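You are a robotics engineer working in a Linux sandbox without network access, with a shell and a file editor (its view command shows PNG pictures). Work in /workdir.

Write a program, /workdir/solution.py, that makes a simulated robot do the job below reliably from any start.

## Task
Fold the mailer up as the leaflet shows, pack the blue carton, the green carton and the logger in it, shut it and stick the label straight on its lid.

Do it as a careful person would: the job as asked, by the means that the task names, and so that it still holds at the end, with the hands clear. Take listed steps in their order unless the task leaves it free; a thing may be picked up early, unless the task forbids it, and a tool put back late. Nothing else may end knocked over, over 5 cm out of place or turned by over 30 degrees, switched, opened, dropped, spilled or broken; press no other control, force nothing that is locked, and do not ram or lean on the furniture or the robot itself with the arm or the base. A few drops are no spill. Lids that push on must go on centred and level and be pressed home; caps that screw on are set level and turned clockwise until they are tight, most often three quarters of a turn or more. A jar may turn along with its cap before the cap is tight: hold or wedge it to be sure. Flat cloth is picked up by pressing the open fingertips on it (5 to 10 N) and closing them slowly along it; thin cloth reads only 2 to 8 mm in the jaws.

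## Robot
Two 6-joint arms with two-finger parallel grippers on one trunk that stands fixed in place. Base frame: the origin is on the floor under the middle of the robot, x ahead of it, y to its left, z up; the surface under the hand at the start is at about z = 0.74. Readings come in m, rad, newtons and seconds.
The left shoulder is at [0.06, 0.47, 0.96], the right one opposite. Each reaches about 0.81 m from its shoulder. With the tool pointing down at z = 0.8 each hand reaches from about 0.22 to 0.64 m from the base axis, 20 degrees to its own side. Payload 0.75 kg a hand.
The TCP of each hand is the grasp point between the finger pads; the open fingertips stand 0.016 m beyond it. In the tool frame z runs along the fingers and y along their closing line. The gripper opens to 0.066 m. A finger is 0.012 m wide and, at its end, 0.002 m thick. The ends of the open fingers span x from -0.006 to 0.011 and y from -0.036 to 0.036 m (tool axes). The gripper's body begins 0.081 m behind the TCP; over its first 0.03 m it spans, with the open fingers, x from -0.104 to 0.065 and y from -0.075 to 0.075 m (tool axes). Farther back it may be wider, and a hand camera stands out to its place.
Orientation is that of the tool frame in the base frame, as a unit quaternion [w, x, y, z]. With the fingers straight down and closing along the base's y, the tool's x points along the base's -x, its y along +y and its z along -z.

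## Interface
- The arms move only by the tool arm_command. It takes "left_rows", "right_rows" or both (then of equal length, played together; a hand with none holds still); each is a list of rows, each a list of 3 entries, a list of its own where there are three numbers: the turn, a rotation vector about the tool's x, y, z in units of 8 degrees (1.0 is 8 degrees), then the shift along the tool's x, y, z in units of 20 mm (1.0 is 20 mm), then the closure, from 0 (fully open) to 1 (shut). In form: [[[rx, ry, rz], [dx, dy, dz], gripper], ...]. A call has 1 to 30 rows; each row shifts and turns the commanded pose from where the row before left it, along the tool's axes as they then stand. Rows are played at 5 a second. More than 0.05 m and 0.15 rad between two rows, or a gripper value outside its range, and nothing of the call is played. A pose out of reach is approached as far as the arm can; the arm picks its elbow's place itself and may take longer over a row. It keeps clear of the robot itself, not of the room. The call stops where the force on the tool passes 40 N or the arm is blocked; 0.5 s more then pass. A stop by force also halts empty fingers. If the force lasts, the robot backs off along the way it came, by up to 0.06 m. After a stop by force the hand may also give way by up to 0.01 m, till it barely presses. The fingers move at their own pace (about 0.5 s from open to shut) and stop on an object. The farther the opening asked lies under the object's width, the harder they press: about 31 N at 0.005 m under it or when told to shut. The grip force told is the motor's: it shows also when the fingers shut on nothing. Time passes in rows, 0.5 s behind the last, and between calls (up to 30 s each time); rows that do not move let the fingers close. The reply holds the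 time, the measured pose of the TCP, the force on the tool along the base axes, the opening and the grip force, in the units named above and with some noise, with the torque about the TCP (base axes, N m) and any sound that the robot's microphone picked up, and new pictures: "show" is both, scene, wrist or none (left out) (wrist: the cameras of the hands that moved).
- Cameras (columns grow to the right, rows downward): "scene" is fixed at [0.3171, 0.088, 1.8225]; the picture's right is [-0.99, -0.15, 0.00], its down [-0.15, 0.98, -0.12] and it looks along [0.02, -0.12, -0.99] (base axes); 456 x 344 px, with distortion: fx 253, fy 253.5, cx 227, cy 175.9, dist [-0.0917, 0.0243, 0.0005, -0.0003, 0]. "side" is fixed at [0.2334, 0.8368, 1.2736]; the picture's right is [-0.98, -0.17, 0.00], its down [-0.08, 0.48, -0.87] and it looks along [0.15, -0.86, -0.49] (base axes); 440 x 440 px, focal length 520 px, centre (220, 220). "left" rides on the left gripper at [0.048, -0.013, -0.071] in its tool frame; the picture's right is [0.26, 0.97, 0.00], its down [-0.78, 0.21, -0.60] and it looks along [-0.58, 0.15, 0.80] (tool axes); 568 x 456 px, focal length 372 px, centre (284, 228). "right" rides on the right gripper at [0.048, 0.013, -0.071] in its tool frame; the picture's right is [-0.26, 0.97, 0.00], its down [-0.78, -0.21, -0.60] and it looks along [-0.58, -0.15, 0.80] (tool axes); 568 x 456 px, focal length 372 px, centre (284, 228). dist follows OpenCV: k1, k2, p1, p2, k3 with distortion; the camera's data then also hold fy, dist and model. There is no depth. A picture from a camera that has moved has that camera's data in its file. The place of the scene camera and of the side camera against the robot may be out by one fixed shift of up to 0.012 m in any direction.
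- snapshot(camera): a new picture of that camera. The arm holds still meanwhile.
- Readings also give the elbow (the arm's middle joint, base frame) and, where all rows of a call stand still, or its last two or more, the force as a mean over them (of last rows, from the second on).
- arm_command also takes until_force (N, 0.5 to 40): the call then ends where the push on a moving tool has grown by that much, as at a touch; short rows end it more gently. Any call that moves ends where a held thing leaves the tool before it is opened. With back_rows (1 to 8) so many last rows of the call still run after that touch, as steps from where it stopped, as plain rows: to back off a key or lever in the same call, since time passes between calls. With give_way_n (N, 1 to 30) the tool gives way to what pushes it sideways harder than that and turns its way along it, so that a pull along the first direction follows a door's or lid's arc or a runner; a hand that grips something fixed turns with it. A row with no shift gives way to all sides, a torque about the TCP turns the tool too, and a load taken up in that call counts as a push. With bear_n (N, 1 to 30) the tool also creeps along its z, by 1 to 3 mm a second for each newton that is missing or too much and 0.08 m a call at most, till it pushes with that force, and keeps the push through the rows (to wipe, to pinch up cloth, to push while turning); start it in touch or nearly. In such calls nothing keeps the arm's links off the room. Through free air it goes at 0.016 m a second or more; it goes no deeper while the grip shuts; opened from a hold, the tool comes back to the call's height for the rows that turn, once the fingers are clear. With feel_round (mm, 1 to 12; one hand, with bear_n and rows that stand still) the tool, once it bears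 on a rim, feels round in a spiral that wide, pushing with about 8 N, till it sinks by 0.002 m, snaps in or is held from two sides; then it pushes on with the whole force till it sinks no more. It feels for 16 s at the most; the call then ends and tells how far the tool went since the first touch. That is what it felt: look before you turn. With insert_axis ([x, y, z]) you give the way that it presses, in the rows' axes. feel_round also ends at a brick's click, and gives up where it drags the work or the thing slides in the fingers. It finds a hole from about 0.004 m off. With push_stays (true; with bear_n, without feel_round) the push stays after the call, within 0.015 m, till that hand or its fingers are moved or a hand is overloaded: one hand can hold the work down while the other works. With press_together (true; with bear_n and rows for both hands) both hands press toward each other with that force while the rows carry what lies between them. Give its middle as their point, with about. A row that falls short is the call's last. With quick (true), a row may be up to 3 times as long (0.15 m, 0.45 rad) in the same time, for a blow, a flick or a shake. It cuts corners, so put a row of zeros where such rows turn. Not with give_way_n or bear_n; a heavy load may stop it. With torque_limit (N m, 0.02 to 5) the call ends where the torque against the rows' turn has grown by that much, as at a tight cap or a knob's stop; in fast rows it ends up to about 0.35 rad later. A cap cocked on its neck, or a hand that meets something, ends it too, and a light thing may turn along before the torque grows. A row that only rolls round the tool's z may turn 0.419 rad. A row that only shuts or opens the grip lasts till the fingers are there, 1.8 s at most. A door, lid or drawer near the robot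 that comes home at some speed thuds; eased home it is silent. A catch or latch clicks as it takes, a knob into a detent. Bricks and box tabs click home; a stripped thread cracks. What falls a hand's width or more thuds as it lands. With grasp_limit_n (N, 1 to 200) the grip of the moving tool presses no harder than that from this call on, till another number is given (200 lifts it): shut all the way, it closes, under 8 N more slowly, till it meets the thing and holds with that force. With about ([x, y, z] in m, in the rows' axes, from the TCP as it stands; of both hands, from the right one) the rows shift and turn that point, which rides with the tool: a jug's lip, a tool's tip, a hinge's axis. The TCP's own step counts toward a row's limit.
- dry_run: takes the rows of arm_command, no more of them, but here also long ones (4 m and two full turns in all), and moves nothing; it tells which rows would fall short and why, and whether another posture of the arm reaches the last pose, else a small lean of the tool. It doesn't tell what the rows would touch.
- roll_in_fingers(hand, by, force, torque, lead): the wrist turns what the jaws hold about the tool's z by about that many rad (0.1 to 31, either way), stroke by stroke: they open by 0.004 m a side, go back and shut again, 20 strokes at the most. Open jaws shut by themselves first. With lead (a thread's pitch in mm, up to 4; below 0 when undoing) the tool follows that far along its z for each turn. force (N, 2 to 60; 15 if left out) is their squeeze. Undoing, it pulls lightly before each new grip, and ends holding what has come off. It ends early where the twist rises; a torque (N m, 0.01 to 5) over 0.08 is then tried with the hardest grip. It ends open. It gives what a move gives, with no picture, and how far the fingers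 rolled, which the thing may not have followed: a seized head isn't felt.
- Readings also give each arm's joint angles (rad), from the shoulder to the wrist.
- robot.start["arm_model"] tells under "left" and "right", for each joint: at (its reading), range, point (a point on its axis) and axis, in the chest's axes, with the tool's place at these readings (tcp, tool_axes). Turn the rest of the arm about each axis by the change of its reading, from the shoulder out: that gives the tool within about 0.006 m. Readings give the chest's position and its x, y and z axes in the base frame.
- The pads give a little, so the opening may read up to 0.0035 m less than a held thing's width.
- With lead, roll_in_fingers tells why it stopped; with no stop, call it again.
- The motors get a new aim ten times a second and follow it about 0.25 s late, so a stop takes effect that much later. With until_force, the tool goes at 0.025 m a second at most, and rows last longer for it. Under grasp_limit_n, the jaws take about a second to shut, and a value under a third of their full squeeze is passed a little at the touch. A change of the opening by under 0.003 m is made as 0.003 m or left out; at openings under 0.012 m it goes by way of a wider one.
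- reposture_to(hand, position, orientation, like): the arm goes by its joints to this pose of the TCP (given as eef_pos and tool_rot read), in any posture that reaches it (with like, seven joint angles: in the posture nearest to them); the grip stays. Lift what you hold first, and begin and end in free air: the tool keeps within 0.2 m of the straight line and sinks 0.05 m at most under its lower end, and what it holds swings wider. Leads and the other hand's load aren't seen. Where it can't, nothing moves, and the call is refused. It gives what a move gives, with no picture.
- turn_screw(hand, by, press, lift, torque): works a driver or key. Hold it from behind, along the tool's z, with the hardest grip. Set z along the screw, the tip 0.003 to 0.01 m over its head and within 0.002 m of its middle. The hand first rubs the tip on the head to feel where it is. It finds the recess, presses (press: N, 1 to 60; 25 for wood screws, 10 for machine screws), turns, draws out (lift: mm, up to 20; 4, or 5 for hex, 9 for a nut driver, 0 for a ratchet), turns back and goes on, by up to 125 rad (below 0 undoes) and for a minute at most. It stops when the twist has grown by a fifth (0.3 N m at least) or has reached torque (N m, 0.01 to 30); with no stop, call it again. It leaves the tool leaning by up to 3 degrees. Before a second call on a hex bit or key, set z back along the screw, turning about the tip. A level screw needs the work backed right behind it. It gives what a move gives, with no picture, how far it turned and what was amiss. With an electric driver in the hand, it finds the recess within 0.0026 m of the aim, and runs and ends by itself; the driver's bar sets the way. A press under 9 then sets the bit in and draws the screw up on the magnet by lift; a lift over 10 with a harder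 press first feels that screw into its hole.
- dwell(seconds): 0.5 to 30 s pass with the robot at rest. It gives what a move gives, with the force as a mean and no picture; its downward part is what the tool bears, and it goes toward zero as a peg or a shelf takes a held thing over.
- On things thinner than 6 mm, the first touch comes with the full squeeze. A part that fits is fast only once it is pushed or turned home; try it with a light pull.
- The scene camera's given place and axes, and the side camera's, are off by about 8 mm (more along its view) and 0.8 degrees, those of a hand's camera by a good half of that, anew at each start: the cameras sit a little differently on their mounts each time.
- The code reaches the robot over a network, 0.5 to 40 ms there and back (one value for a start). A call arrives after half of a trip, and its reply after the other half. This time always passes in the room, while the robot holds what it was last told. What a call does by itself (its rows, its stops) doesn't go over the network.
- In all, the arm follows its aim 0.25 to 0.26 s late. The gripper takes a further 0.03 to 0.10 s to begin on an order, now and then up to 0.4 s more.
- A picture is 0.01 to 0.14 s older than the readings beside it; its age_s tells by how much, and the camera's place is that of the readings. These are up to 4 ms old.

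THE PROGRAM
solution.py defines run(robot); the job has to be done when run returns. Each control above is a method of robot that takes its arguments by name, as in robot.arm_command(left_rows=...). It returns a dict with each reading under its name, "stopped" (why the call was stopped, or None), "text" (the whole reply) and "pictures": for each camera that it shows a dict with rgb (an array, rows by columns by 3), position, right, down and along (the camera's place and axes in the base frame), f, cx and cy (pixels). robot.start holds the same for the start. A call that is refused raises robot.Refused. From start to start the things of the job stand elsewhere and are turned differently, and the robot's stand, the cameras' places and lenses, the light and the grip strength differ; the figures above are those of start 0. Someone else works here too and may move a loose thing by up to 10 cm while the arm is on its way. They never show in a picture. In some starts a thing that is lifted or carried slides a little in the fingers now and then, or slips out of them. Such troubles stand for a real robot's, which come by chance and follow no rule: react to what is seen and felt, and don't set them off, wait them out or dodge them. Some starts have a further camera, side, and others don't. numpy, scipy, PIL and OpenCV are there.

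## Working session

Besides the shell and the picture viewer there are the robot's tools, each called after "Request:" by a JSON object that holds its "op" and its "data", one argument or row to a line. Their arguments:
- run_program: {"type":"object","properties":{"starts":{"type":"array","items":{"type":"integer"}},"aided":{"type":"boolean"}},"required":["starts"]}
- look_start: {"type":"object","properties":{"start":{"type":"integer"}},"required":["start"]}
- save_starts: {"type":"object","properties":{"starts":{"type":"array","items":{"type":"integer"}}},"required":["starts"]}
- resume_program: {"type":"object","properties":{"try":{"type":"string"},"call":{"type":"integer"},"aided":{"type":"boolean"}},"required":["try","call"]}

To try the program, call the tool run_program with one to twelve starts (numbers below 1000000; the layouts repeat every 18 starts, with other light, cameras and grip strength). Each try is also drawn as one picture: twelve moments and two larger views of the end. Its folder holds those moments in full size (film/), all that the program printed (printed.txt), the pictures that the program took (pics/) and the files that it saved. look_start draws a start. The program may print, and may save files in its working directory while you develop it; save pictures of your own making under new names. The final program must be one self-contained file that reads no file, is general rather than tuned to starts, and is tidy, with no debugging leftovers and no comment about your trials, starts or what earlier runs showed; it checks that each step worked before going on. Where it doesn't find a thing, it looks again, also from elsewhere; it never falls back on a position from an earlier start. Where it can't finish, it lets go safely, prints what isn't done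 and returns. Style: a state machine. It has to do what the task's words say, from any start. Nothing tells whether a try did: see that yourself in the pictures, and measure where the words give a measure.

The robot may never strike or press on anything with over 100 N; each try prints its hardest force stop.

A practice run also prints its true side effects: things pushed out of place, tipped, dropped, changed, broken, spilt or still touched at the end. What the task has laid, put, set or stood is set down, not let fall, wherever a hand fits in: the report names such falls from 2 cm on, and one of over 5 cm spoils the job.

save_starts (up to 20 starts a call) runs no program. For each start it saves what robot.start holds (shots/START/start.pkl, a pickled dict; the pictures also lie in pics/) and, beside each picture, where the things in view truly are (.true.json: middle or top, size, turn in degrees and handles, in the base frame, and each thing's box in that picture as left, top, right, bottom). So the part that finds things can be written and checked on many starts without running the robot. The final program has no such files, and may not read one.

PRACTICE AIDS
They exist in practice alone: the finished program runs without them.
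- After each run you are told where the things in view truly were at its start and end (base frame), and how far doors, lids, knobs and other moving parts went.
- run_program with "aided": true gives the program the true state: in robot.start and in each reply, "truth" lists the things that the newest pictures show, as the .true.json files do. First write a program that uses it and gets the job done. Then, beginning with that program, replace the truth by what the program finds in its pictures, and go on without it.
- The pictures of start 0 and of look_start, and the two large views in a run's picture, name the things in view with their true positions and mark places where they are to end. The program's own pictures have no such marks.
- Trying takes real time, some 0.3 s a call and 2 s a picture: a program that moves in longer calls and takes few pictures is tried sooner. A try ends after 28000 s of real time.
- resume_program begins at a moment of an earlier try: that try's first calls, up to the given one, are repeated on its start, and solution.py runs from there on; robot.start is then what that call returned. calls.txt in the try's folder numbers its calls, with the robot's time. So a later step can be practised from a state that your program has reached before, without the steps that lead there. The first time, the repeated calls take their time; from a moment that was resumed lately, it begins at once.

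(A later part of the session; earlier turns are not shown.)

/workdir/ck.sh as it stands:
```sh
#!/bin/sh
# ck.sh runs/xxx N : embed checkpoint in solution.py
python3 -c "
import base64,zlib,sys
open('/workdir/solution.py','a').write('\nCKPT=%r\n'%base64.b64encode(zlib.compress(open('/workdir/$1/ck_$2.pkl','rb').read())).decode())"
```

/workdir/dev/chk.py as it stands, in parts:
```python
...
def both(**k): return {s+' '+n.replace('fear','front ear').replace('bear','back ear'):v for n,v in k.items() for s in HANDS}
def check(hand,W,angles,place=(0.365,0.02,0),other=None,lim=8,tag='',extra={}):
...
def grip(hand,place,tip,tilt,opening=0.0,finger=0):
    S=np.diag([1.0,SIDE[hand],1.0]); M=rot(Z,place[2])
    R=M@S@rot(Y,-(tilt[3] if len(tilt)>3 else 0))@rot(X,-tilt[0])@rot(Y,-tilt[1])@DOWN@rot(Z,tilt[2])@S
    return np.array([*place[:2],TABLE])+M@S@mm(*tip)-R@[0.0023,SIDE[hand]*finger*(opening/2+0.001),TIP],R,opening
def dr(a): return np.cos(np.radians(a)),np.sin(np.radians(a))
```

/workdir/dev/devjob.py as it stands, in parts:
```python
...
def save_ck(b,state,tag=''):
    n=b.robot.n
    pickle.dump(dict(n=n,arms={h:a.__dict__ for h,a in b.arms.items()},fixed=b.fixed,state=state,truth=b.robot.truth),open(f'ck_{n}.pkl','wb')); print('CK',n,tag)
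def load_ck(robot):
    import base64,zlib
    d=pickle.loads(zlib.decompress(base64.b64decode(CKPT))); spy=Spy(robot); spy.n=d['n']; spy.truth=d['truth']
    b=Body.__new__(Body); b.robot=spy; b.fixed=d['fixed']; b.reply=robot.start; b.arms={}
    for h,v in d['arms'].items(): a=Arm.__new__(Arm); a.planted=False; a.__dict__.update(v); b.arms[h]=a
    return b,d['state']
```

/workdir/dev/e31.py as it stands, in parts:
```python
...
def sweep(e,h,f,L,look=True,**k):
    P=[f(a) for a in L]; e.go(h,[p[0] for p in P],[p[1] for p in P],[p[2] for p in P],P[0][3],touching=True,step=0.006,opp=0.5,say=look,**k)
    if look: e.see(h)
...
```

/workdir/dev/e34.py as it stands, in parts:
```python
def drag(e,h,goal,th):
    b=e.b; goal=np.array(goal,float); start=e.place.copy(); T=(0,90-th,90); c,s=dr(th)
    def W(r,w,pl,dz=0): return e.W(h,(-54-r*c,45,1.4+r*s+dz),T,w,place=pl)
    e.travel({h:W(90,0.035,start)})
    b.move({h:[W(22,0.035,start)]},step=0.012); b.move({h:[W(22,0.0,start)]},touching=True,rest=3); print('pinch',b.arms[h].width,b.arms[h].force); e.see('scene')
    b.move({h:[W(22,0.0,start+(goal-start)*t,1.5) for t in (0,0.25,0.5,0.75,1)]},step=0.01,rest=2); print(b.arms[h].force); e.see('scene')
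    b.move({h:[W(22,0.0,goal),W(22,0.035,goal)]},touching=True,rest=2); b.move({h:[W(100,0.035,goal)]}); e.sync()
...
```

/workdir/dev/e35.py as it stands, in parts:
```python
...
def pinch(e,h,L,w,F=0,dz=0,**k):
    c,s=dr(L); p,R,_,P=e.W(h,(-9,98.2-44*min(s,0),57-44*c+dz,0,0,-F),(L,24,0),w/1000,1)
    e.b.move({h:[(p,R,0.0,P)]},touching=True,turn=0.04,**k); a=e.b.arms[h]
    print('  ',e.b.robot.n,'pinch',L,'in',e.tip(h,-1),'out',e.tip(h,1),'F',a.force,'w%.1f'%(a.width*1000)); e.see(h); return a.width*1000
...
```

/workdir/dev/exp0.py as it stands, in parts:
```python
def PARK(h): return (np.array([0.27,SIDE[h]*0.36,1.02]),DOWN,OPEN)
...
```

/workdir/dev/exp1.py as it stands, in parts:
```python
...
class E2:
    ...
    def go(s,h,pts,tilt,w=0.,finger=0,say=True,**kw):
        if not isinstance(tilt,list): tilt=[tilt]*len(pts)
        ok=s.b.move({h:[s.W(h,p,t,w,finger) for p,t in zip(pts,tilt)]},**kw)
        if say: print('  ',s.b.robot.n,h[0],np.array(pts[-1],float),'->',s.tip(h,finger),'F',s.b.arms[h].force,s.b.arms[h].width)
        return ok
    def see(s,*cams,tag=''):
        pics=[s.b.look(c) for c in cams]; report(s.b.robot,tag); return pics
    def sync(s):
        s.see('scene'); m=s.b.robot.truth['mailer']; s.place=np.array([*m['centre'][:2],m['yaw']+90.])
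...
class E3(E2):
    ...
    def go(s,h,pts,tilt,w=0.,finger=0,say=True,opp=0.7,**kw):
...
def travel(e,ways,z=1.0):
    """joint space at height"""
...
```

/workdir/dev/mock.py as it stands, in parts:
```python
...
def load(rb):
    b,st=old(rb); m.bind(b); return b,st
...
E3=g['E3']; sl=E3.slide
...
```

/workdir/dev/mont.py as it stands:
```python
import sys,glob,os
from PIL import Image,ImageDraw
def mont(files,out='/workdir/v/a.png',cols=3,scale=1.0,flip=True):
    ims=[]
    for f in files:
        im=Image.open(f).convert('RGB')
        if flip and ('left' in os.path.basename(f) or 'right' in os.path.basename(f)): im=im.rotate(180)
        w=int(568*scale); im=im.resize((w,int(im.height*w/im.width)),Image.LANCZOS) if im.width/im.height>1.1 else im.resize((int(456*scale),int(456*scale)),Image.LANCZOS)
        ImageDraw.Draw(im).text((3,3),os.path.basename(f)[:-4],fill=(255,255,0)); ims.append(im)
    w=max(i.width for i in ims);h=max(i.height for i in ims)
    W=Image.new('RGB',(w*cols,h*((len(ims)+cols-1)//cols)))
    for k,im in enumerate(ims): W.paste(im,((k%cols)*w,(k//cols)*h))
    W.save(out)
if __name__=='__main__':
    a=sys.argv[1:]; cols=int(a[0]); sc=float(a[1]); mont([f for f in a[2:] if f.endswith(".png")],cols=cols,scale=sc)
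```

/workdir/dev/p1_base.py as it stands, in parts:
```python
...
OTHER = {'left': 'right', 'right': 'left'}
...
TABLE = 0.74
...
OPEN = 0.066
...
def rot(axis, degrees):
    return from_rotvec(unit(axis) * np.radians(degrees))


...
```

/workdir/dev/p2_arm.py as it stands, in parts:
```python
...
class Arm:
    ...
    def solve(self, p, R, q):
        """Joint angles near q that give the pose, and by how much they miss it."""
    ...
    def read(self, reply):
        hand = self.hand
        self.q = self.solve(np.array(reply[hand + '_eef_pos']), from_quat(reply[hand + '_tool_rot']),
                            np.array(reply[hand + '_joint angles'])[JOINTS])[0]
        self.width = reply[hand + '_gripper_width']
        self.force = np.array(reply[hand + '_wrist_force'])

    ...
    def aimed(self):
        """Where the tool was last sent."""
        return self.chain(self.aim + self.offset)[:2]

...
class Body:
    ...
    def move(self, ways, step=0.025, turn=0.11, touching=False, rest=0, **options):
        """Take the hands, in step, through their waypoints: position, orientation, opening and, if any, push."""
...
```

Request:
{"op": "resume_program", "data": {
  "try": "056_start17",
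  "call": 322,
  "aided": true
}}

```text
start 17: the program ran to its end; ended at 630 s after 78 calls; force stops 0; side effects: none; picture: runs/058_start17/film.png
truly, at the start (base frame, m): mailer middle [0.34, 0.048, 0.741], turned -90.0 degrees; blue carton middle [0.439, 0.474, 0.763], turned -26.0 degrees; mailer inside top [0.344, 0.048, 0.743], turned -90.0 degrees; green carton middle [0.406, 0.407, 0.758], turned -26.0 degrees; logger middle [0.374, 0.342, 0.757], turned -26.0 degrees; label middle [0.359, -0.316, 0.815], turned -83.0 degrees; mailer front wall middle [0.258, 0.048, 0.741], turned to -0.0 degrees (shut 90.0, open 0.0); mailer right front ear middle [0.26, -0.068, 0.741], turned to -0.0 degrees (shut 90.0, open 0.0); mailer right outer wall middle [0.34, -0.075, 0.741], turned to -0.0 degrees (shut 90.0, open 0.0); mailer right wall top middle [0.34, -0.106, 0.741], turned to 0.0 degrees (shut 90.0, open 0.0); mailer back wall middle [0.421, 0.049, 0.741], turned to -0.0 degrees (shut 90.0, open 0.0); mailer right inner wall middle [0.34, -0.136, 0.741], turned to 0.0 degrees (shut 90.0, open 0.0); mailer right back ear middle [0.42, -0.067, 0.741], turned to 0.0 degrees (shut 90.0, open 0.0); mailer left front ear middle [0.259, 0.164, 0.741], turned to -0.0 degrees (shut 90.0, open 0.0); mailer left outer wall middle [0.339, 0.172, 0.741], turned to -0.0 degrees (shut 90.0, open 0.0); mailer left wall top middle [0.339, 0.203, 0.741], turned to 0.0 degrees (shut 90.0, open 0.0)
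truly, at the end (base frame, m): mailer middle [0.425, 0.032, 0.741], turned -93.0 degrees; blue carton middle [0.439, 0.474, 0.763], turned -26.0 degrees; mailer inside top [0.429, 0.032, 0.743], turned -93.0 degrees; green carton middle [0.406, 0.407, 0.758], turned -26.0 degrees; logger middle [0.374, 0.342, 0.757], turned -26.0 degrees; label middle [0.359, -0.316, 0.815], turned -83.0 degrees; mailer right lid wing middle [0.478, -0.075, 0.85], turned to -0.7 degrees (shut 90.0, open 0.0); mailer right wall top middle [0.421, -0.061, 0.797], turned to 82.6 degrees (shut 90.0, open 0.0); mailer tuck flap middle [0.46, 0.03, 0.905], turned to 83.5 degrees (shut 90.0, open 0.0); mailer right inner wall middle [0.421, -0.057, 0.77], turned to 96.6 degrees (shut 90.0, open 0.0); mailer right outer wall middle [0.421, -0.064, 0.769], turned to 89.5 degrees (shut 90.0, open 0.0); mailer right front ear middle [0.39, -0.059, 0.768], turned to 89.5 degrees (shut 90.0, open 0.0); mailer lid middle [0.482, 0.029, 0.849], turned to -1.2 degrees (shut 90.0, open 0.0); mailer front wall middle [0.371, 0.034, 0.769], turned to 89.1 degrees (shut 90.0, open 0.0); mailer back wall middle [0.48, 0.029, 0.769], turned to 89.1 degrees (shut 90.0, open 0.0); mailer left wall top middle [0.43, 0.125, 0.797], turned to 81.2 degrees (shut 90.0, open 0.0)
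truly, parts that move: mailer front wall turns from 90 (shut) to 0 (open) degrees: -0 at the start, -0 to 89.1 on the way, 89.1 at the end; mailer right front ear turns from 90 (shut) to 0 (open) degrees: -0 at the start, -0 to 98.4 on the way, 89.5 at the end; mailer right outer wall turns from 90 (shut) to 0 (open) degrees: -0 at the start, -0 to 90.5 on the way, 89.5 at the end; mailer right wall top turns from 90 (shut) to 0 (open) degrees: 0 at the start, 0 to 87.7 on the way, 82.6 at the end; mailer back wall turns from 90 (shut) to 0 (open) degrees: -0 at the start, -0 to 89.1 on the way, 89.1 at the end; mailer right inner wall turns from 90 (shut) to 0 (open) degrees: 0 at the start, 0 to 119.8 on the way, 96.6 at the end; mailer right back ear turns from 90 (shut) to 0 (open) degrees: 0 at the start, 0 to 105.6 on the way, 89.5 at the end; mailer left front ear turns from 90 (shut) to 0 (open) degrees: -0 at the start, -0 to 90 on the way, 89.4 at the end
3.7 22.6]
[373]  back=83 front=86 Lbear=89 Lfear=89 Linner=98 Louter=90 Ltop=81 lid=-1 Rbear=90 Rfear=90 Rinner=73 Rwing=-1 Router=90 Rtop=88 tuck=16 | [0.412, 0.033, 0.741] 1.0 tilt 0
   374 pinch -10 in [-8.2 82.6 18. ] out [-8.3 95.1 20. ] F [-2.9 -3.4 18.3] w10.6
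[375]  Lbear=89 Lfear=89 Linner=98 Louter=90 Ltop=81 Rbear=90 Rfear=90 Rinner=112 Router=90 Rtop=68 | [0.415, 0.035, 0.741] 2.0 tilt 0
CK 375 
   376 pinch -6 in [-8.5 83.5 18.8] out [-8.5 94.  19.6] F [ 8.2 15.9 -4.8] w8.5
[377]  Lbear=89 Lfear=89 Linner=98 Louter=90 Ltop=81 Rbear=90 Rfear=90 Rinner=115 Router=90 Rtop=64 | [0.414, 0.035, 0.741] 2.0 tilt 0
   378 pinch -2 in [-8.9 83.6 19.3] out [-8.9 93.5 19.4] F [ 7.6 14.6 -3.8] w7.9
[379]  Lbear=89 Lfear=89 Linner=98 Louter=90 Ltop=81 Rbear=90 Rfear=90 Rinner=118 Router=90 Rtop=61 | [0.414, 0.035, 0.741] 2.0 tilt 0
   380 pinch 2 in [-9.3 83.2 19.8] out [-9.1 93.5 19.3] F [ 8.8 14.6 -3.4] w8.3
[381]  Lbear=89 Lfear=89 Linner=98 Louter=90 Ltop=81 Rbear=90 Rfear=90 Rinner=119 Router=90 Rtop=60 | [0.414, 0.035, 0.741] 2.0 tilt 0
   382 pinch 6 in [-9.5 82.7 19.9] out [-9.1 93.5 18.7] F [ 8.3 12.7 -4.2] w8.9
[383]  Lbear=89 Lfear=89 Linner=98 Louter=90 Ltop=81 Rbear=90 Rfear=90 Rinner=120 Router=90 Rtop=60 | [0.414, 0.035, 0.741] 2.0 tilt 0
   384 pinch 0 in [-10.1  83.3  18.5] out [-10.   93.4  18.4] F [-2.9 -6.1 19.9] w8.1
[385]  Lbear=89 Lfear=89 Linner=98 Louter=90 Ltop=81 Rbear=90 Rfear=90 Rinner=113 Router=90 Rtop=67 | [0.414, 0.034, 0.741] 2.0 tilt 0
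   386 pinch -8 in [-10.1  83.2  17.3] out [-10.1  94.3  18.4] F [-0.2 -1.1 16.8] w9.2
[387]  Lbear=89 Lfear=89 Linner=98 Louter=90 Ltop=81 Rbear=90 Rfear=90 Rinner=106 Router=90 Rtop=74 | [0.414, 0.034, 0.741] 2.0 tilt 0
[390]  front=86 Lbear=89 Lfear=89 Linner=98 Louter=90 Ltop=81 Rbear=90 Rfear=90 Rinner=106 Router=90 Rtop=73 | [0.414, 0.034, 0.741] 2.0 tilt 0
[392]  Lfear=89 Linner=98 Louter=90 Ltop=81 Rfear=90 Rinner=106 Router=90 Rtop=73 tuck=84 | [0.425, 0.033, 0.742] -2.0 tilt 0
[393]  Lfear=89 Linner=98 Louter=90 Ltop=81 Rfear=90 Rinner=106 Router=90 Rtop=73 tuck=84 | [0.425, 0.033, 0.742] -2.0 tilt 0
CK 393 
   > 396 heard: click, click
   396 r [ -5.  92.  58.   0.   0. -20.] -> [-4.1 95.3 56.5] F [ 4.5  4.7 27. ] w0.0
[399]  back=89 front=89 Ltop=81 lid=-1 Rfear=90 Rinner=97 Rwing=-1 Router=90 Rtop=83 tuck=84 | [0.425, 0.032, 0.741] -3.0 tilt 0
[400]  back=89 front=89 Ltop=81 lid=-1 Rfear=90 Rinner=97 Rwing=-1 Router=90 Rtop=83 tuck=84 | [0.425, 0.032, 0.741] -3.0 tilt 0
CK 400
```

```bash
cd /workdir; cut -c1-170 runs/058_start17/printed.txt | head -24 | sed 's/Rbear.*|/|/'
```

```text
[323]  back=71 front=74 Lfear=81 | [0.411, 0.031, 0.741] 1.0 tilt 0
   336 l [-9.  72.2 16.4  0.   0.  -3. ] -> [-10.8  69.   14.2] F [-5.1  5.6  4.3] w32.3 | H [ 3.1 91.1 44.8] [ 4.2  2.3 12.3]
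[337]  back=86 front=87 Lbear=90 Lfear=90 Linner=60 Louter=90 Ltop=98 | [0.411, 0.031, 0.741] 0.0 tilt 0
   338 pinch -10 in [-5.4 83.1 16.4] out [-5.5 95.5 18.5] F [-5.6  7.4 16.4] w10.6
[339]  Lbear=90 Lfear=90 Linner=109 Louter=90 Ltop=71 | [0.415, 0.027, 0.741] 0.0 tilt 0
CK 339 
   340 pinch -6 in [-9.1 85.1 17. ] out [-9.1 95.6 17.9] F [  5.3 -10.   -4.3] w8.5
[341]  Lbear=90 Lfear=90 Linner=111 Louter=90 Ltop=69 | [0.412, 0.029, 0.741] 1.0 tilt 0
   342 pinch -2 in [-9.2 85.  17.9] out [-9.1 95.1 18.2] F [ 6.7 -9.7 -1.8] w8.1
[343]  Lbear=90 Lfear=90 Linner=115 Louter=90 Ltop=65 | [0.412, 0.029, 0.741] 1.0 tilt 0
   344 pinch 2 in [-9.3 84.4 17.8] out [-9.1 94.7 17.4] F [ 5.7 -8.   0.2] w8.3
[345]  Lbear=90 Lfear=90 Linner=117 Louter=90 Ltop=63 | [0.412, 0.029, 0.741] 1.0 tilt 0
   346 pinch 6 in [-9.2 83.8 18.1] out [-8.7 94.7 17. ] F [ 6.  -9.1 -2.6] w9.0
[347]  Lbear=90 Lfear=90 Linner=118 Louter=90 Ltop=61 | [0.412, 0.029, 0.741] 1.0 tilt 0
   348 pinch 0 in [-9.7 85.3 17.1] out [-9.6 95.4 17.2] F [-8.1  8.5 23.2] w8.1
[349]  Lbear=90 Lfear=90 Linner=111 Louter=90 Ltop=69 | [0.411, 0.029, 0.741] 1.0 tilt 0
   350 pinch -8 in [-9.6 85.4 15.8] out [-9.7 96.5 17.1] F [-4.9  4.4 21. ] w9.2
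[351]  Lbear=90 Lfear=90 Linner=104 Louter=90 Ltop=76 | [0.411, 0.029, 0.741] 1.0 tilt 0
[354]  Lbear=90 Lfear=90 Linner=103 Louter=90 Ltop=76 | [0.411, 0.029, 0.741] 1.0 tilt 0
[356]  front=88 Lbear=90 Lfear=90 Linner=103 Louter=90 Ltop=76 Rinner=3 Rwing=-1 tuck=14 | [0.411, 0.032, 0.741] 1.0 tilt 0
[357]  front=88 Lbear=90 Lfear=90 Linner=103 Louter=90 Ltop=76 Rinner=3 Rwing=-1 tuck=14 | [0.411, 0.032, 0.741] 1.0 tilt 0
CK 357 
   > 360 heard: click, click
   360 l [ -5.  92.  58.   0.   0. -20.] -> [-4.1 94.6 56.1] F [ 5.3 -3.7 26.8] w0.0
```

```bash
cd /workdir
ls runs/058_start17/pics | tail -8 | tr '\n' ' '; python3 dev/mont.py 3 1 $(ls runs/058_start17/pics/*side.png | tail -1) $(ls runs/058_start17/pics/*right.png | tail -1) $(ls runs/058_start17/pics/*scene.png | tail -1)
```

```text
457_scene.json 457_scene.png 462_right.json 462_right.png 463_side.json 463_side.png 464_scene.json 464_scene.png 
```

View /workdir/v/a.png

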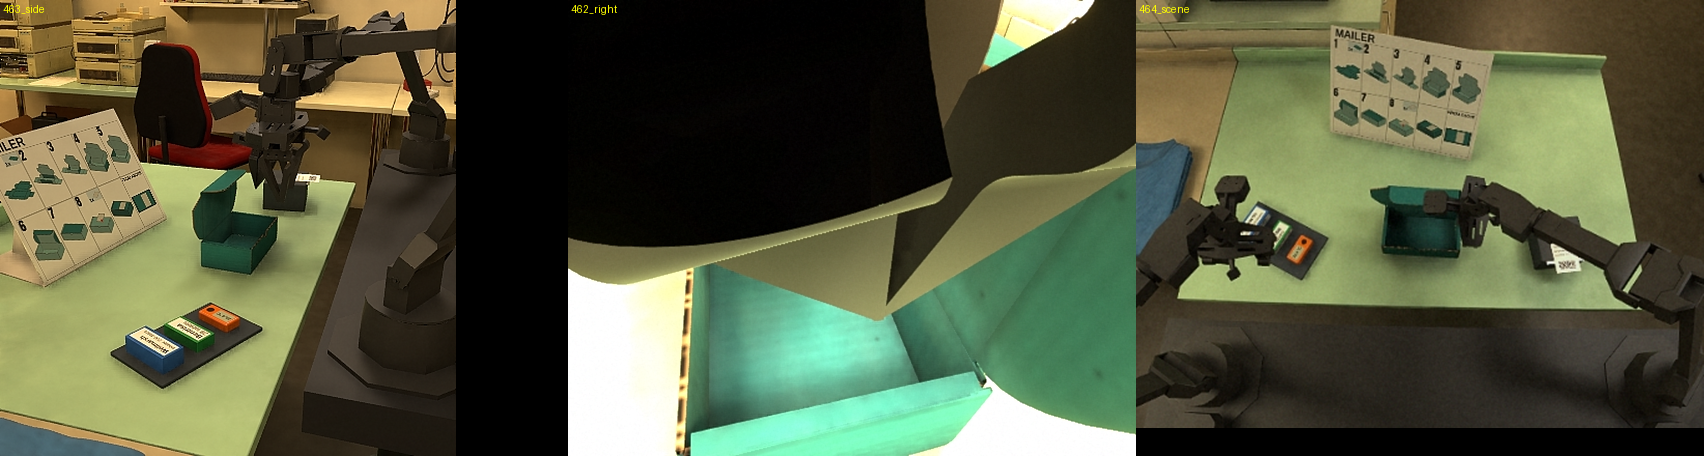

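```bash
cd /workdir
cat > dev/e36.py <<'EOF'
def wing(phi):
    c,s=dr(phi); d=np.interp(phi,(0,90,130,160),(36,36,40,43)); gap=np.interp(phi,(0,60,90,120,160),(12,10,9,4,1.4))
    u,v=54-d*s+gap*c*np.interp(phi,(90,120),(1,1)),84.4+d*c+gap*s*np.interp(phi,(120,160),(1,0))
    w=np.interp(phi,(90,135),(OPEN,(55.4-(54-40*dr(135)[1]-2))/1000)) if phi<135 else (55.4-u-1)/1000
    return (u,v,114),(np.interp(phi,(0,160),(12,12)),0,90),w,-1
def lidpt(th,s,d=0,ph=None):
    c,n=dr(th); p=np.array([54-s*n,56.3+s*c])
    if ph is not None: c,n=dr(th+ph); p=p+d*np.array([-n,c])
    return p
EOF
cat > dev/t24.py <<'EOF'
exec(open('/workdir/dev/chk.py').read()); exec(open('/workdir/dev/e36.py').read())
BOX={'front':89,'back':89,'tuck':14,**both(fear=90,bear=90,outer=90,top=83,inner=97)}
for pl in ((0.36,0.02,0),(0.41,0.02,0)):
  print(pl)
  for T,w in (((25,0,-90),0.04),((35,0,-90),0.04),((35,0,90),0.04),((30,10,-90),0.0),((30,-10,-90),0.0),((40,0,0),0.0),((30,0,-90,20),0.0)):
    H=grip('right',pl,(-20,94,58),T,w)
    for A in ({},{'lid':43,**both(wing=94)}): check('right',H,{**BOX,**A},pl,lim=20,tag=str(T))
pl=(0.36,0.02,0)
for lam,spin in ((15,180),(20,180),(30,0)):
  for v,z,w in ((-43,11,36),(0,12,40),(40,20,44)):
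    check('left',grip('left',pl,(0,v,z),(0,lam,spin),w/1000+0.004),BOX,pl,lim=15,tag=f'{lam} {spin} {v}')
H=grip('right',pl,(-20,94,58),(35,0,-90),0.04)
for phi in (-10,0,30,60,90,110,130,145,160):
    t,T,w,f=wing(phi); check('left',grip('left',pl,t,T,w,f),{**BOX,'left wing':max(phi,0)},pl,H,lim=10,tag='%d w%.0f'%(phi,w*1000))
EOF
python3 dev/t24.py
```

```text
(0.36, 0.02, 0)
(25, 0, -90) r reach 0.413  q [0.6 0.6 1.9]   front:11[f-1 z19 @-109,-92] Rbear:14[f+1 z30 @94,-136] Rfear:4[f-1 z20 @-106,-104] Rwing:9[body z-72 @191,-129] Router:0[f-1 z16 @-41,-151] Rtop:-1[f-1 z15 @-41,-151] Rinner:2[f-1 z18 @-43,-157]
(25, 0, -90) r reach 0.413  q [0.6 0.6 1.9]   front:11[f-1 z19 @-109,-92] lid:11[f+1 z-6 @152,-84] tuck:4[cam z-67 @256,-72] Rbear:14[f+1 z30 @94,-136] Rfear:4[f-1 z20 @-106,-104] Rwing:5[f+1 z21 @145,-124] Router:0[f-1 z16 @-41,-151] Rtop:-1[f-1 z15 @-41,-151] Rinner:2[f-1 z18 @-43,-157]
(35, 0, -90) r reach 0.389  q [1.  0.5 1.5] low 77  front:11[f-1 z19 @-109,-92] Rbear:13[f+1 z29 @94,-136] Rfear:4[f-1 z20 @-106,-104] Rwing:11[body z-70 @191,-129] Router:-1[f+1 z15 @2,-151] Rtop:-1[f-1 z15 @-41,-151] Rinner:3[f-1 z19 @-43,-157]
(35, 0, -90) r reach 0.389  q [1.  0.5 1.5] low 77  front:11[f-1 z19 @-109,-92] lid:15[f+1 z-2 @150,-84] tuck:16[cam z-55 @255,-73] Rbear:13[f+1 z29 @94,-136] Rfear:4[f-1 z20 @-106,-104] Rwing:6[f+1 z20 @145,-118] Router:-1[f+1 z15 @2,-151] Rtop:-1[f-1 z15 @-41,-151] Rinner:3[f-1 z19 @-43,-157]
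(35, 0, 90) r reach 0.392  q [ 1.   0.5 -1.7]   front:11[f+1 z19 @-109,-92] Rbear:13[f-1 z29 @94,-136] Rfear:4[f+1 z20 @-106,-104] Rwing:11[body z-70 @191,-129] Router:-1[f-1 z15 @2,-151] Rtop:-1[f+1 z15 @-41,-151] Rinner:3[f-1 z19 @-1,-157]
(35, 0, 90) r reach 0.392  q [ 1.   0.5 -1.7]   front:11[f+1 z19 @-109,-92] lid:12[f-1 z-3 @153,-84] Rbear:13[f-1 z29 @94,-136] Rfear:4[f+1 z20 @-106,-104] Rwing:6[f-1 z22 @145,-121] Router:-1[f-1 z15 @2,-151] Rtop:-1[f+1 z15 @-41,-151] Rinner:3[f-1 z19 @-1,-157]
(30, 10, -90) r reach 0.377  q [0.8 0.3 1.8] low 84  Rfear:6[f-1 z22 @-103,-122] Router:-0[f-1 z16 @-21,-151] Rtop:-1[f-1 z15 @-22,-151] Rinner:2[f-1 z18 @-23,-157]
(30, 10, -90) r reach 0.377  q [0.8 0.3 1.8] low 84  lid:20[f+1 z-12 @173,-84] tuck:6[cam z-65 @255,-73] Rfear:6[f-1 z22 @-103,-122] Rwing:7[f+1 z20 @157,-130] Router:-0[f-1 z16 @-21,-151] Rtop:-1[f-1 z15 @-22,-151] Rinner:2[f-1 z18 @-23,-157]
(30, -10, -90) r reach 0.429  q [0.8 0.8 1.7] low 84  tuck:20[cam z-104 @248,-78] Rfear:6[f-1 z22 @-104,-120] Rwing:-3[body z-84 @191,-129] Router:-1[f+1 z15 @-18,-151] Rtop:-1[f+1 z15 @-18,-151] Rinner:2[f+1 z18 @-17,-157]
(30, -10, -90) r reach 0.429  q [0.8 0.8 1.7] low 84  lid:15[f+1 z-18 @162,-84] tuck:16[cam z-55 @250,-78] Rfear:6[f-1 z22 @-104,-120] Rwing:7[f+1 z17 @157,-130] Router:-1[f+1 z15 @-18,-151] Rtop:-1[f+1 z15 @-18,-151] Rinner:2[f+1 z18 @-17,-157]
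(40, 0, 0) r reach 0.382  q [ 1.3  0.5 -0.4] low 84  Rfear:4[f-1 z20 @-105,-119] Rwing:16[d405 z-68 @191,-129] Router:1[f-1 z15 @-15,-151] Rtop:-1[f-1 z15 @-23,-151] Rinner:3[f-1 z19 @-26,-157]
(40, 0, 0) r reach 0.382  q [ 1.3  0.5 -0.4] low 84  lid:19[f+1 z-11 @170,-84] Rfear:4[f-1 z20 @-105,-119] Rwing:9[f+1 z22 @153,-128] Router:1[f-1 z15 @-15,-151] Rtop:-1[f-1 z15 @-23,-151] Rinner:3[f-1 z19 @-26,-157]
(30, 0, -90, 20) r reach 0.359  q [1.1 0.1 1.4] low 79  Rfear:6[f-1 z22 @-102,-124] Router:-1[f-1 z15 @-21,-151] Rtop:-1[f-1 z15 @-22,-151] Rinner:1[f-1 z17 @-23,-157]
(30, 0, -90, 20) r reach 0.359  q [1.1 0.1 1.4] low 79  lid:19[f+1 z-19 @188,-84] tuck:7[cam z-64 @254,-74] Rfear:6[f-1 z22 @-102,-124] Rwing:7[f+1 z19 @160,-130] Router:-1[f-1 z15 @-21,-151] Rtop:-1[f-1 z15 @-22,-151] Rinner:1[f-1 z17 @-23,-157]
(0.41, 0.02, 0)
(25, 0, -90) r reach 0.449  q [0.5 0.7 1.9]   front:11[f-1 z19 @-109,-92] Rbear:14[f+1 z30 @94,-136] Rfear:4[f-1 z20 @-106,-104] Rwing:9[body z-72 @191,-129] Router:0[f-1 z16 @-41,-151] Rtop:-1[f-1 z15 @-41,-151] Rinner:2[f-1 z18 @-43,-157]
(25, 0, -90) r reach 0.449  q [0.5 0.7 1.9]   front:11[f-1 z19 @-109,-92] lid:11[f+1 z-6 @152,-84] tuck:4[cam z-67 @256,-72] Rbear:14[f+1 z30 @94,-136] Rfear:4[f-1 z20 @-106,-104] Rwing:5[f+1 z21 @145,-124] Router:0[f-1 z16 @-41,-151] Rtop:-1[f-1 z15 @-41,-151] Rinner:2[f-1 z18 @-43,-157]
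(35, 0, -90) r reach 0.427  q [0.9 0.6 1.5] low 77  front:11[f-1 z19 @-109,-92] Rbear:13[f+1 z29 @94,-136] Rfear:4[f-1 z20 @-106,-104] Rwing:11[body z-70 @191,-129] Router:-1[f+1 z15 @2,-151] Rtop:-1[f-1 z15 @-41,-151] Rinner:3[f-1 z19 @-43,-157]
(35, 0, -90) r reach 0.427  q [0.9 0.6 1.5] low 77  front:11[f-1 z19 @-109,-92] lid:15[f+1 z-2 @150,-84] tuck:16[cam z-55 @255,-73] Rbear:13[f+1 z29 @94,-136] Rfear:4[f-1 z20 @-106,-104] Rwing:6[f+1 z20 @145,-118] Router:-1[f+1 z15 @2,-151] Rtop:-1[f-1 z15 @-41,-151] Rinner:3[f-1 z19 @-43,-157]
(35, 0, 90) r reach 0.429  q [ 0.9  0.6 -1.6]   front:11[f+1 z19 @-109,-92] Rbear:13[f-1 z29 @94,-136] Rfear:4[f+1 z20 @-106,-104] Rwing:11[body z-70 @191,-129] Router:-1[f-1 z15 @2,-151] Rtop:-1[f+1 z15 @-41,-151] Rinner:3[f-1 z19 @-1,-157]
(35, 0, 90) r reach 0.429  q [ 0.9  0.6 -1.6]   front:11[f+1 z19 @-109,-92] lid:12[f-1 z-3 @153,-84] Rbear:13[f-1 z29 @94,-136] Rfear:4[f+1 z20 @-106,-104] Rwing:6[f-1 z22 @145,-121] Router:-1[f-1 z15 @2,-151] Rtop:-1[f+1 z15 @-41,-151] Rinner:3[f-1 z19 @-1,-157]
(30, 10, -90) r reach 0.411  q [0.7 0.4 1.8] low 84  Rfear:6[f-1 z22 @-103,-122] Router:-0[f-1 z16 @-21,-151] Rtop:-1[f-1 z15 @-22,-151] Rinner:2[f-1 z18 @-23,-157]
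(30, 10, -90) r reach 0.411  q [0.7 0.4 1.8] low 84  lid:20[f+1 z-12 @173,-84] tuck:6[cam z-65 @255,-73] Rfear:6[f-1 z22 @-103,-122] Rwing:7[f+1 z20 @157,-130] Router:-0[f-1 z16 @-21,-151] Rtop:-1[f-1 z15 @-22,-151] Rinner:2[f-1 z18 @-23,-157]
(30, -10, -90) r reach 0.467  q [0.7 0.9 1.7] low 84  tuck:20[cam z-104 @248,-78] Rfear:6[f-1 z22 @-104,-120] Rwing:-3[body z-84 @191,-129] Router:-1[f+1 z15 @-18,-151] Rtop:-1[f+1 z15 @-18,-151] Rinner:2[f+1 z18 @-17,-157]
(30, -10, -90) r reach 0.467  q [0.7 0.9 1.7] low 84  lid:15[f+1 z-18 @162,-84] tuck:16[cam z-55 @250,-78] Rfear:6[f-1 z22 @-104,-120] Rwing:7[f+1 z17 @157,-130] Router:-1[f+1 z15 @-18,-151] Rtop:-1[f+1 z15 @-18,-151] Rinner:2[f+1 z18 @-17,-157]
(40, 0, 0) r reach 0.420  q [ 1.1  0.6 -0.3] low 84  Rfear:4[f-1 z20 @-105,-119] Rwing:16[d405 z-68 @191,-129] Router:1[f-1 z15 @-15,-151] Rtop:-1[f-1 z15 @-23,-151] Rinner:3[f-1 z19 @-26,-157]
(40, 0, 0) r reach 0.420  q [ 1.1  0.6 -0.3] low 84  lid:19[f+1 z-11 @170,-84] Rfear:4[f-1 z20 @-105,-119] Rwing:9[f+1 z22 @153,-128] Router:1[f-1 z15 @-15,-151] Rtop:-1[f-1 z15 @-23,-151] Rinner:3[f-1 z19 @-26,-157]
(30, 0, -90, 20) r reach 0.391  q [0.8 0.2 1.5] low 79  Rfear:6[f-1 z22 @-102,-124] Router:-1[f-1 z15 @-21,-151] Rtop:-1[f-1 z15 @-22,-151] Rinner:1[f-1 z17 @-23,-157]
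(30, 0, -90, 20) r reach 0.391  q [0.8 0.2 1.5] low 79  lid:19[f+1 z-19 @188,-84] tuck:7[cam z-64 @254,-74] Rfear:6[f-1 z22 @-102,-124] Rwing:7[f+1 z19 @160,-130] Router:-1[f-1 z15 @-21,-151] Rtop:-1[f-1 z15 @-22,-151] Rinner:1[f-1 z17 @-23,-157]
15 180 -43 l reach 0.549  q [-0.3  1.  -1.9] low 79 plate 27 floor:6[f-1 z22 @-6,-27] front:14[f-1 z-42 @-109,20] lid:13[cam z-58 @155,-84] Rbear:12[f+1 z-12 @96,-134] Rfear:3[f+1 z-35 @-106,-110] Rwing:13[cam z-58 @155,-84] Router:4[f+1 z-38 @-41,-151] Rtop:-1[f+1 z-39 @-37,-157] Rinner:-2[f+1 z-38 @-35,-157]
15 180 0 l reach 0.511  q [-0.3  0.9 -1.9] low 80 plate 27 floor:7[f-1 z23 @-6,18] front:14[f-1 z-41 @-109,65] lid:14[cam z-59 @157,-39]
15 180 40 l reach 0.476  q [-0.3  0.8 -1.9] low 88 plate 27 floor:14[f-1 z30 @-9,54] lid:14[cam z-57 @163,-0] Lbear:14[f-1 z-4 @97,131] Lfear:6[f-1 z-25 @-106,113] Louter:7[f-1 z-29 @-39,151] Ltop:2[f-1 z-30 @-34,157] Linner:1[f-1 z-28 @-32,157]
20 180 -43 l reach 0.541  q [-0.4  1.  -1.8] low 67 plate 15 floor:6[f-1 z22 @-6,-27] front:8[f-1 z-45 @-109,14] Rbear:13[f+1 z-10 @95,-135] Rfear:1[f+1 z-39 @-106,-105] Router:2[f+1 z-43 @-47,-151] Rtop:-2[f+1 z-43 @-41,-157] Rinner:-3[f+1 z-41 @-40,-157]
20 180 0 l reach 0.502  q [-0.4  0.8 -1.8] low 68 plate 16 floor:7[f-1 z23 @-6,18] front:9[f-1 z-44 @-109,60]
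20 180 40 l reach 0.467  q [-0.5  0.8 -1.8] low 76 plate 18 floor:13[f-1 z29 @-9,57] front:14[f-1 z-36 @-109,92] Lbear:15[f-1 z-2 @97,131] Lfear:4[f-1 z-29 @-106,108] Louter:6[f-1 z-33 @-42,151] Ltop:1[f-1 z-33 @-38,157] Linner:0[f-1 z-32 @-37,157]
30 0 -43 l reach 0.530  q [-0.6  0.9  1.6] low 55  floor:5[f-1 z20 @-6,-69] front:6[f-1 z-50 @-109,-66] lid:8[d405 z-76 @202,-75] tuck:13[d405 z-86 @214,-79] Rbear:14[f-1 z-6 @91,-141] Rfear:-0[f-1 z-42 @-106,-105] Router:1[f-1 z-47 @-47,-151] Rtop:-4[f-1 z-47 @-43,-157] Rinner:-4[f-1 z-44 @-40,-157]
30 0 0 l reach 0.490  q [-0.7  0.8  1.6] low 56  floor:5[f-1 z21 @-6,-27] front:7[f-1 z-49 @-109,-25] lid:8[d405 z-78 @205,-30] tuck:12[d405 z-86 @214,-37]
30 0 40 l reach 0.454  q [-0.8  0.7  1.7] low 64  floor:12[f-1 z28 @-6,6] front:12[f-1 z-42 @-109,17] lid:8[d405 z-76 @211,9] tuck:8[d405 z-79 @214,7] Lfear:3[f+1 z-33 @-106,108] Louter:4[f+1 z-37 @-42,151] Ltop:-1[f+1 z-37 @-38,157] Linner:-1[f+1 z-35 @-37,157]
-10 w66 l reach 0.510  q [ 0.2  1.1 -1. ]   Lwing:-0[f-1 z-13 @198,109]
0 w66 l reach 0.503  q [ 0.2  1.1 -1. ]   Lwing:-5[f-1 z-11 @195,118]
30 w66 l reach 0.487  q [ 0.2  1.  -1. ]   Lwing:-5[f-1 z-10 @194,122]
60 w66 l reach 0.479  q [ 0.2  1.  -1. ]   Lwing:-4[f-1 z-9 @192,126]
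90 w66 l reach 0.483  q [ 0.2  1.  -0.9]   Lwing:-1[f-1 z-9 @193,125]
110 w51 l reach 0.488  q [ 0.2  1.  -0.9]   tuck:8[body z-73 @263,59] Lwing:-2[f-1 z-7 @191,129]
130 w35 l reach 0.497  q [ 0.2  1.  -0.9]   lid:1[f+1 z16 @166,63] tuck:3[f+1 z-29 @214,52] Lwing:-1[f-1 z12 @171,130]
145 w26 l reach 0.505  q [ 0.2  1.  -0.8]   lid:-1[f+1 z13 @169,54] tuck:0[f+1 z-29 @214,43] Lwing:-0[f-1 z15 @168,130]
160 w16 l reach 0.513  q [ 0.2  1.1 -0.8]   lid:-1[f+1 z14 @169,45] tuck:0[f+1 z-29 @214,36] Lwing:1[f-1 z16 @166,130]
```

```bash
cd /workdir; cat > dev/e37.py <<'EOF'
HT=(38,0,90)
def wallhold(e,o,f=18):
    e.go(o,[(-20,94,70)],HT,0.04,say=False); e.go(o,[(-20,94,58),(-20,94,58,0,0,-f)],HT,0.04,step=0.004,touching=True)
    e.held=(o,e.W(o,(-20,94,58,0,0,-f),HT,0.04)); e.b.arms[o].planted=True
def holdpre(e,o): return e.W(o,(-20,110,130),HT,0.04)
def unhold(e):
    o=e.held[0]; e.held=None; e.b.arms[o].planted=False; e.go(o,[(-20,94,58),(-20,94,70),(-20,125,130)],HT,0.04,touching=True,say=False)
def click(e,h):
    T=(10,10,90); e.travel({h:e.W(h,(-12,92,110),T)}); e.go(h,[(-12,92,66)],T,say=False)
    e.go(h,[(-12,91,58),(-12,91,58,0,0,-20)],T,touching=True,step=0.003,rest=2)
    e.go(h,[(-12,92,58),(-12,92,120)],T,touching=True,say=False)
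def roll2(e,h):
    b=e.b; o=OTHER[h]; T=(30,10,0)
    e.travel({o:holdpre(e,o),h:e.W(h,(U,190,120),T,0.052,-1)}); wallhold(e,o)
    e.go(h,[(U,190,100),(U,185,62)],T,0.052,-1,say=False)
    e.go(h,[(U,150,90),(U,125,94,0,-2,0)],T,0.052,-1,touching=True,step=0.008,say=False)
    sweep(e,h,over,[0,15,30,45,60,70,80]); sweep(e,h,over,[90,100,110,120,130,140,150,160])
    w=b.arms[h].width*1000; w=pinch(e,h,-10,w-8,rest=4)
    p,R=b.arms[h].aimed(); b.move({h:[(p,R,0.0),(p,R,0.03)]},touching=True,rest=2); b.move({h:[(p-0.07*R[:,2],R,0.03)]})
    unhold(e); click(e,h); e.sync()
def pack(e,name,v,push,size):
    b=e.b; h='left'; a=b.arms[h]; t=b.robot.truth[name]; T=(0,15,180); H,wd=size; deep=11 if H<25 else 13
    best=None
    for yaw in (t['yaw'],t['yaw']+180):
        pl=np.array([*t['centre'][:2],yaw]); W=e.W(h,(0,0,8+H-deep),T,OPEN,place=pl)
        for roll in (-2,-0.7,0.7,2):
            q,miss=a.solve(W[0],W[1],np.r_[a.q[0],0,1.2,0,1,roll])
            if miss<1e-3 and abs(q[5])<2.7 and abs(q[3])<1.5 and (best is None or q[4]>best[0][4]): best=(q,pl)
    pl=best[1]; print(name,best[0],pl); w=wd/1000+0.018
    e.travel({h:e.W(h,(0,0,120),T,w,place=pl)})
    b.move({h:[e.W(h,(0,0,8+H+10),T,w,place=pl)]}); b.move({h:[e.W(h,(0,0,8+H-deep),T,w,place=pl)]},step=0.006); e.see(h)
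    b.move({h:[e.W(h,(0,0,8+H-deep),T,0.0,place=pl)]},touching=True,rest=3); print('grip',a.width)
    b.move({h:[e.W(h,(0,0,120),T,0.0,place=pl)]})
    z=2.8+H-deep
    e.travel({h:e.W(h,(-20,v,125),T,0.0)}); e.see(h)
    e.go(h,[(-2,v,70),(1,v,z+8)],T,0.0,step=0.012); e.go(h,[(1,v,z+2),(1,v-push,z+2),(1,v-push+1,z-1)],T,0.0,step=0.003,touching=True); e.see(h)
    e.go(h,[(1,v-push+1,z)]*2,T,[0.0,wd/1000+0.005],touching=True,rest=3,say=False); e.go(h,[(-2,v-push+1,70),(-20,v-push+1,125)],T,wd/1000+0.005,say=False)
    e.see(h); print({k:(np.round(1000*rot(Z,e.place[2]).T@(np.array(x['centre'])-[*e.place[:2],TABLE])),x['yaw']-e.place[2]) for k,x in b.robot.truth.items() if k in ('logger','green carton','blue carton')})
def run(robot):
    b,place=load_ck(robot); e=E3(b,place); e.sync()
    click(e,'left'); roll2(e,'right'); e.travel({'left':PARK('left')}); drag(e,'right',(0.36,0.04,0),89); e.travel({'right':PARK('right')}); e.sync(); save_ck(b,e.place)
    pack(e,'logger',-39,0,(18,36)); pack(e,'green carton',10,22,(20,40)); pack(e,'blue carton',37,0,(30,44)); e.travel({'left':PARK('left')}); e.sync(); e.see('side'); save_ck(b,e.place)
EOF
./mkx.sh exp2.py e31.py e34.py e35.py e37.py && ./ck.sh runs/058_start17 357 && python3 dev/mock.py; python3 -c "
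import json;d=json.load(open('/workdir/shots/17/pics/000_scene.true.json'));print([x for x in (d if isinstance(d,list) else d['things']) if x['name'] in('logger','label')])"
```

```text
mock ok 87 calls 624 rows
[{'name': 'logger', 'centre': [0.374, 0.342, 0.757], 'size': [0.07, 0.036, 0.018], 'yaw': -26.0, 'tilt': 0, 'foot_top_z': [0.748, 0.766], 'box': [121, 189, 142, 212]}, {'name': 'label', 'centre': [0.359, -0.316, 0.815], 'size': [0.06, 0.09, 0.0], 'yaw': -83.0, 'tilt': 0, 'foot_top_z': [0.814, 0.816], 'box': [331, 190, 357, 217]}]
```

Request:
{"op": "resume_program", "data": {
  "try": "058_start17",
  "call": 357,
  "aided": true
}}

```text
start 17: the program ran to its end; ended at 731 s after 87 calls; force stops 0; side effects: none; picture: runs/059_start17/film.png
truly, at the start (base frame, m): mailer middle [0.34, 0.048, 0.741], turned -90.0 degrees; blue carton middle [0.439, 0.474, 0.763], turned -26.0 degrees; mailer inside top [0.344, 0.048, 0.743], turned -90.0 degrees; green carton middle [0.406, 0.407, 0.758], turned -26.0 degrees; logger middle [0.374, 0.342, 0.757], turned -26.0 degrees; label middle [0.359, -0.316, 0.815], turned -83.0 degrees; mailer front wall middle [0.258, 0.048, 0.741], turned to -0.0 degrees (shut 90.0, open 0.0); mailer right front ear middle [0.26, -0.068, 0.741], turned to -0.0 degrees (shut 90.0, open 0.0); mailer right outer wall middle [0.34, -0.075, 0.741], turned to -0.0 degrees (shut 90.0, open 0.0); mailer right wall top middle [0.34, -0.106, 0.741], turned to 0.0 degrees (shut 90.0, open 0.0); mailer back wall middle [0.421, 0.049, 0.741], turned to -0.0 degrees (shut 90.0, open 0.0); mailer right inner wall middle [0.34, -0.136, 0.741], turned to 0.0 degrees (shut 90.0, open 0.0); mailer right back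 ear middle [0.42, -0.067, 0.741], turned to 0.0 degrees (shut 90.0, open 0.0); mailer left front ear middle [0.259, 0.164, 0.741], turned to -0.0 degrees (shut 90.0, open 0.0); mailer left outer wall middle [0.339, 0.172, 0.741], turned to -0.0 degrees (shut 90.0, open 0.0); mailer left wall top middle [0.339, 0.203, 0.741], turned to 0.0 degrees (shut 90.0, open 0.0)
truly, at the end (base frame, m): mailer middle [0.362, 0.038, 0.741], turned -89.0 degrees; blue carton middle [0.357, 0.076, 0.758], turned -179.0 degrees; mailer inside top [0.366, 0.038, 0.743], turned -89.0 degrees; green carton middle [0.359, 0.028, 0.753], turned -180.0 degrees; logger middle [0.361, -0.02, 0.752], turned -179.0 degrees; label middle [0.359, -0.316, 0.815], turned -83.0 degrees; label feeder middle [0.397, -0.311, 0.777], turned -83.0 degrees; sample board middle [0.406, 0.407, 0.744], turned -26.0 degrees; mailer left lid wing middle [0.42, 0.143, 0.85], turned to 0.3 degrees (shut 90.0, open 0.0); mailer left wall top middle [0.361, 0.13, 0.797], turned to 81.8 degrees (shut 90.0, open 0.0); mailer left outer wall middle [0.361, 0.134, 0.769], turned to 89.5 degrees (shut 90.0, open 0.0); mailer left inner wall middle [0.361, 0.126, 0.77], turned to 97.4 degrees (shut 90.0, open 0.0); mailer right wall top middle [0.364, -0.099, 0.782], turned to 51.5 degrees (shut 90.0, open 0.0); mailer tuck flap middle [0.419, 0.038, 0.925], turned to 14.3 degrees (shut 90.0, open 0.0); mailer right lid wing middle [0.423, -0.066, 0.85], turned to -0.7 degrees (shut 90.0, open 0.0); mailer right inner wall middle [0.364, -0.074, 0.797], turned to 59.5 degrees (shut 90.0, open 0.0)
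truly, parts that move: mailer front wall turns from 90 (shut) to 0 (open) degrees: -0 at the start, -0 to 88.4 on the way, 88.2 at the end; mailer right front ear turns from 90 (shut) to 0 (open) degrees: -0 at the start, -0 to 98.4 on the way, 83.6 at the end; mailer right outer wall turns from 90 (shut) to 0 (open) degrees: -0 at the start, -0 to 90.5 on the way, 42.2 at the end; mailer right wall top turns from 90 (shut) to 0 (open) degrees: 0 at the start, 0 to 98.4 on the way, 51.5 at the end; mailer back wall turns from 90 (shut) to 0 (open) degrees: -0 at the start, -0 to 87.8 on the way, 87.8 at the end; mailer right inner wall turns from 90 (shut) to 0 (open) degrees: 0 at the start, 0 to 112.9 on the way, 59.5 at the end; mailer right back ear turns from 90 (shut) to 0 (open) degrees: 0 at the start, 0 to 105.6 on the way, 83.2 at the end; mailer left front ear turns from 90 (shut) to 0 (open) degrees: -0 at the start, -0 to 90 on the way, 89.5 at the end
-1 Rbear=84 Rfear=84 Rinner=60 Rwing=-1 Router=45 Rtop=52 | [0.361, 0.04, 0.741] 1.0 tilt 0
[408]  back=88 front=88 Linner=97 lid=-1 Rbear=83 Rfear=84 Rinner=60 Rwing=-1 Router=42 Rtop=52 tuck=14 | [0.361, 0.04, 0.741] 1.0 tilt 0
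{'blue carton': (array([ 78., 433.,  23.]), np.float64(-26.0)), 'green carton': (array([ 45., 366.,  18.]), np.float64(-26.0)), 'logger': (array([ -3., -38.,  12.]), np.float64(-179.0))}
green carton [ 0.2  0.5  1.9 -0.1  1.  -0.2] [  0.4   0.4 154. ]
[413]  back=88 Lfear=90 Linner=97 Louter=90 Ltop=82 lid=-1 Rwing=-1 Rtop=52 tuck=14 | [0.361, 0.04, 0.741] 1.0 tilt 0
grip 0.0379
[418]  back=88 front=88 Lfear=90 Linner=97 Louter=90 Ltop=82 lid=-1 Rinner=60 Rwing=-1 Rtop=52 tuck=14 | [0.361, 0.04, 0.741] 1.0 tilt 0
   419 l [ 1.  10.  19.8] -> [-1.9 13.1 16.9] F [-3.4  3.6  3.7] w37.9
   420 l [  1.  -11.   10.8] -> [  2.4 -10.6  12.9] F [-0.6  1.5  5.9] w37.9
[421]  back=88 front=88 Lfear=90 Linner=97 Louter=90 Ltop=82 lid=-1 Rbear=83 Rfear=84 Rinner=60 | [0.361, 0.04, 0.741] 1.0 tilt 0
[424]  back=88 front=88 Lfear=90 Linner=97 Louter=90 Ltop=82 lid=-1 Rbear=83 Rfear=84 Rinner=60 Rwing=-1 tuck=14 | [0.361, 0.04, 0.741] 1.0 tilt 0
{'blue carton': (array([ 78., 433.,  23.]), np.float64(-26.0)), 'green carton': (array([ -4., -11.,  13.]), np.float64(180.0)), 'logger': (array([ -1., -59.,  12.]), np.float64(-179.0))}
blue carton [ 0.   0.6  1.8 -0.1  1.1 -0.3] [  0.4   0.5 154. ]
[429]  Lfear=90 Linner=97 Louter=90 Ltop=82 Rinner=60 Rwing=-1 Router=42 Rtop=52 | [0.361, 0.04, 0.741] 1.0 tilt 0
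grip 0.0421
[434]  back=88 front=88 Lfear=90 Linner=97 Louter=90 Ltop=82 lid=-1 Rinner=60 Rwing=-1 Rtop=52 tuck=14 | [0.361, 0.04, 0.741] 1.0 tilt 0
   435 l [ 1.  37.  27.8] -> [ 3.9 36.7 35.3] F [-2.7  2.7 16.7] w42.1
   436 l [ 1.  38.  18.8] -> [ 5.3 34.  34.1] F [-3.5  2.7 26.9] w42.1
[437]  back=88 front=88 Lfear=90 Linner=97 Louter=90 Ltop=82 lid=-1 Rbear=83 Rfear=84 | [0.362, 0.038, 0.741] 1.0 tilt 0
[440]  back=88 front=88 Lfear=90 Linner=97 Louter=90 Ltop=82 lid=-1 Rbear=83 Rfear=84 Rwing=-1 tuck=14 | [0.362, 0.038, 0.741] 1.0 tilt 0
{'blue carton': (array([-4., 35., 18.]), np.float64(-179.0)), 'green carton': (array([ -2., -13.,  13.]), np.float64(-180.0)), 'logger': (array([  0., -61.,  12.]), np.float64(-179.0))}
[443]  Lfear=90 Linner=97 Louter=90 Ltop=82 lid=-1 Rwing=-1 Rtop=52 tuck=14 | [0.362, 0.038, 0.741] 1.0 tilt 0
[444]  Linner=97 Louter=90 Ltop=82 Rinner=60 Rwing=-1 Rtop=52 tuck=14 | [0.362, 0.038, 0.741] 1.0 tilt 0
CK 444
```

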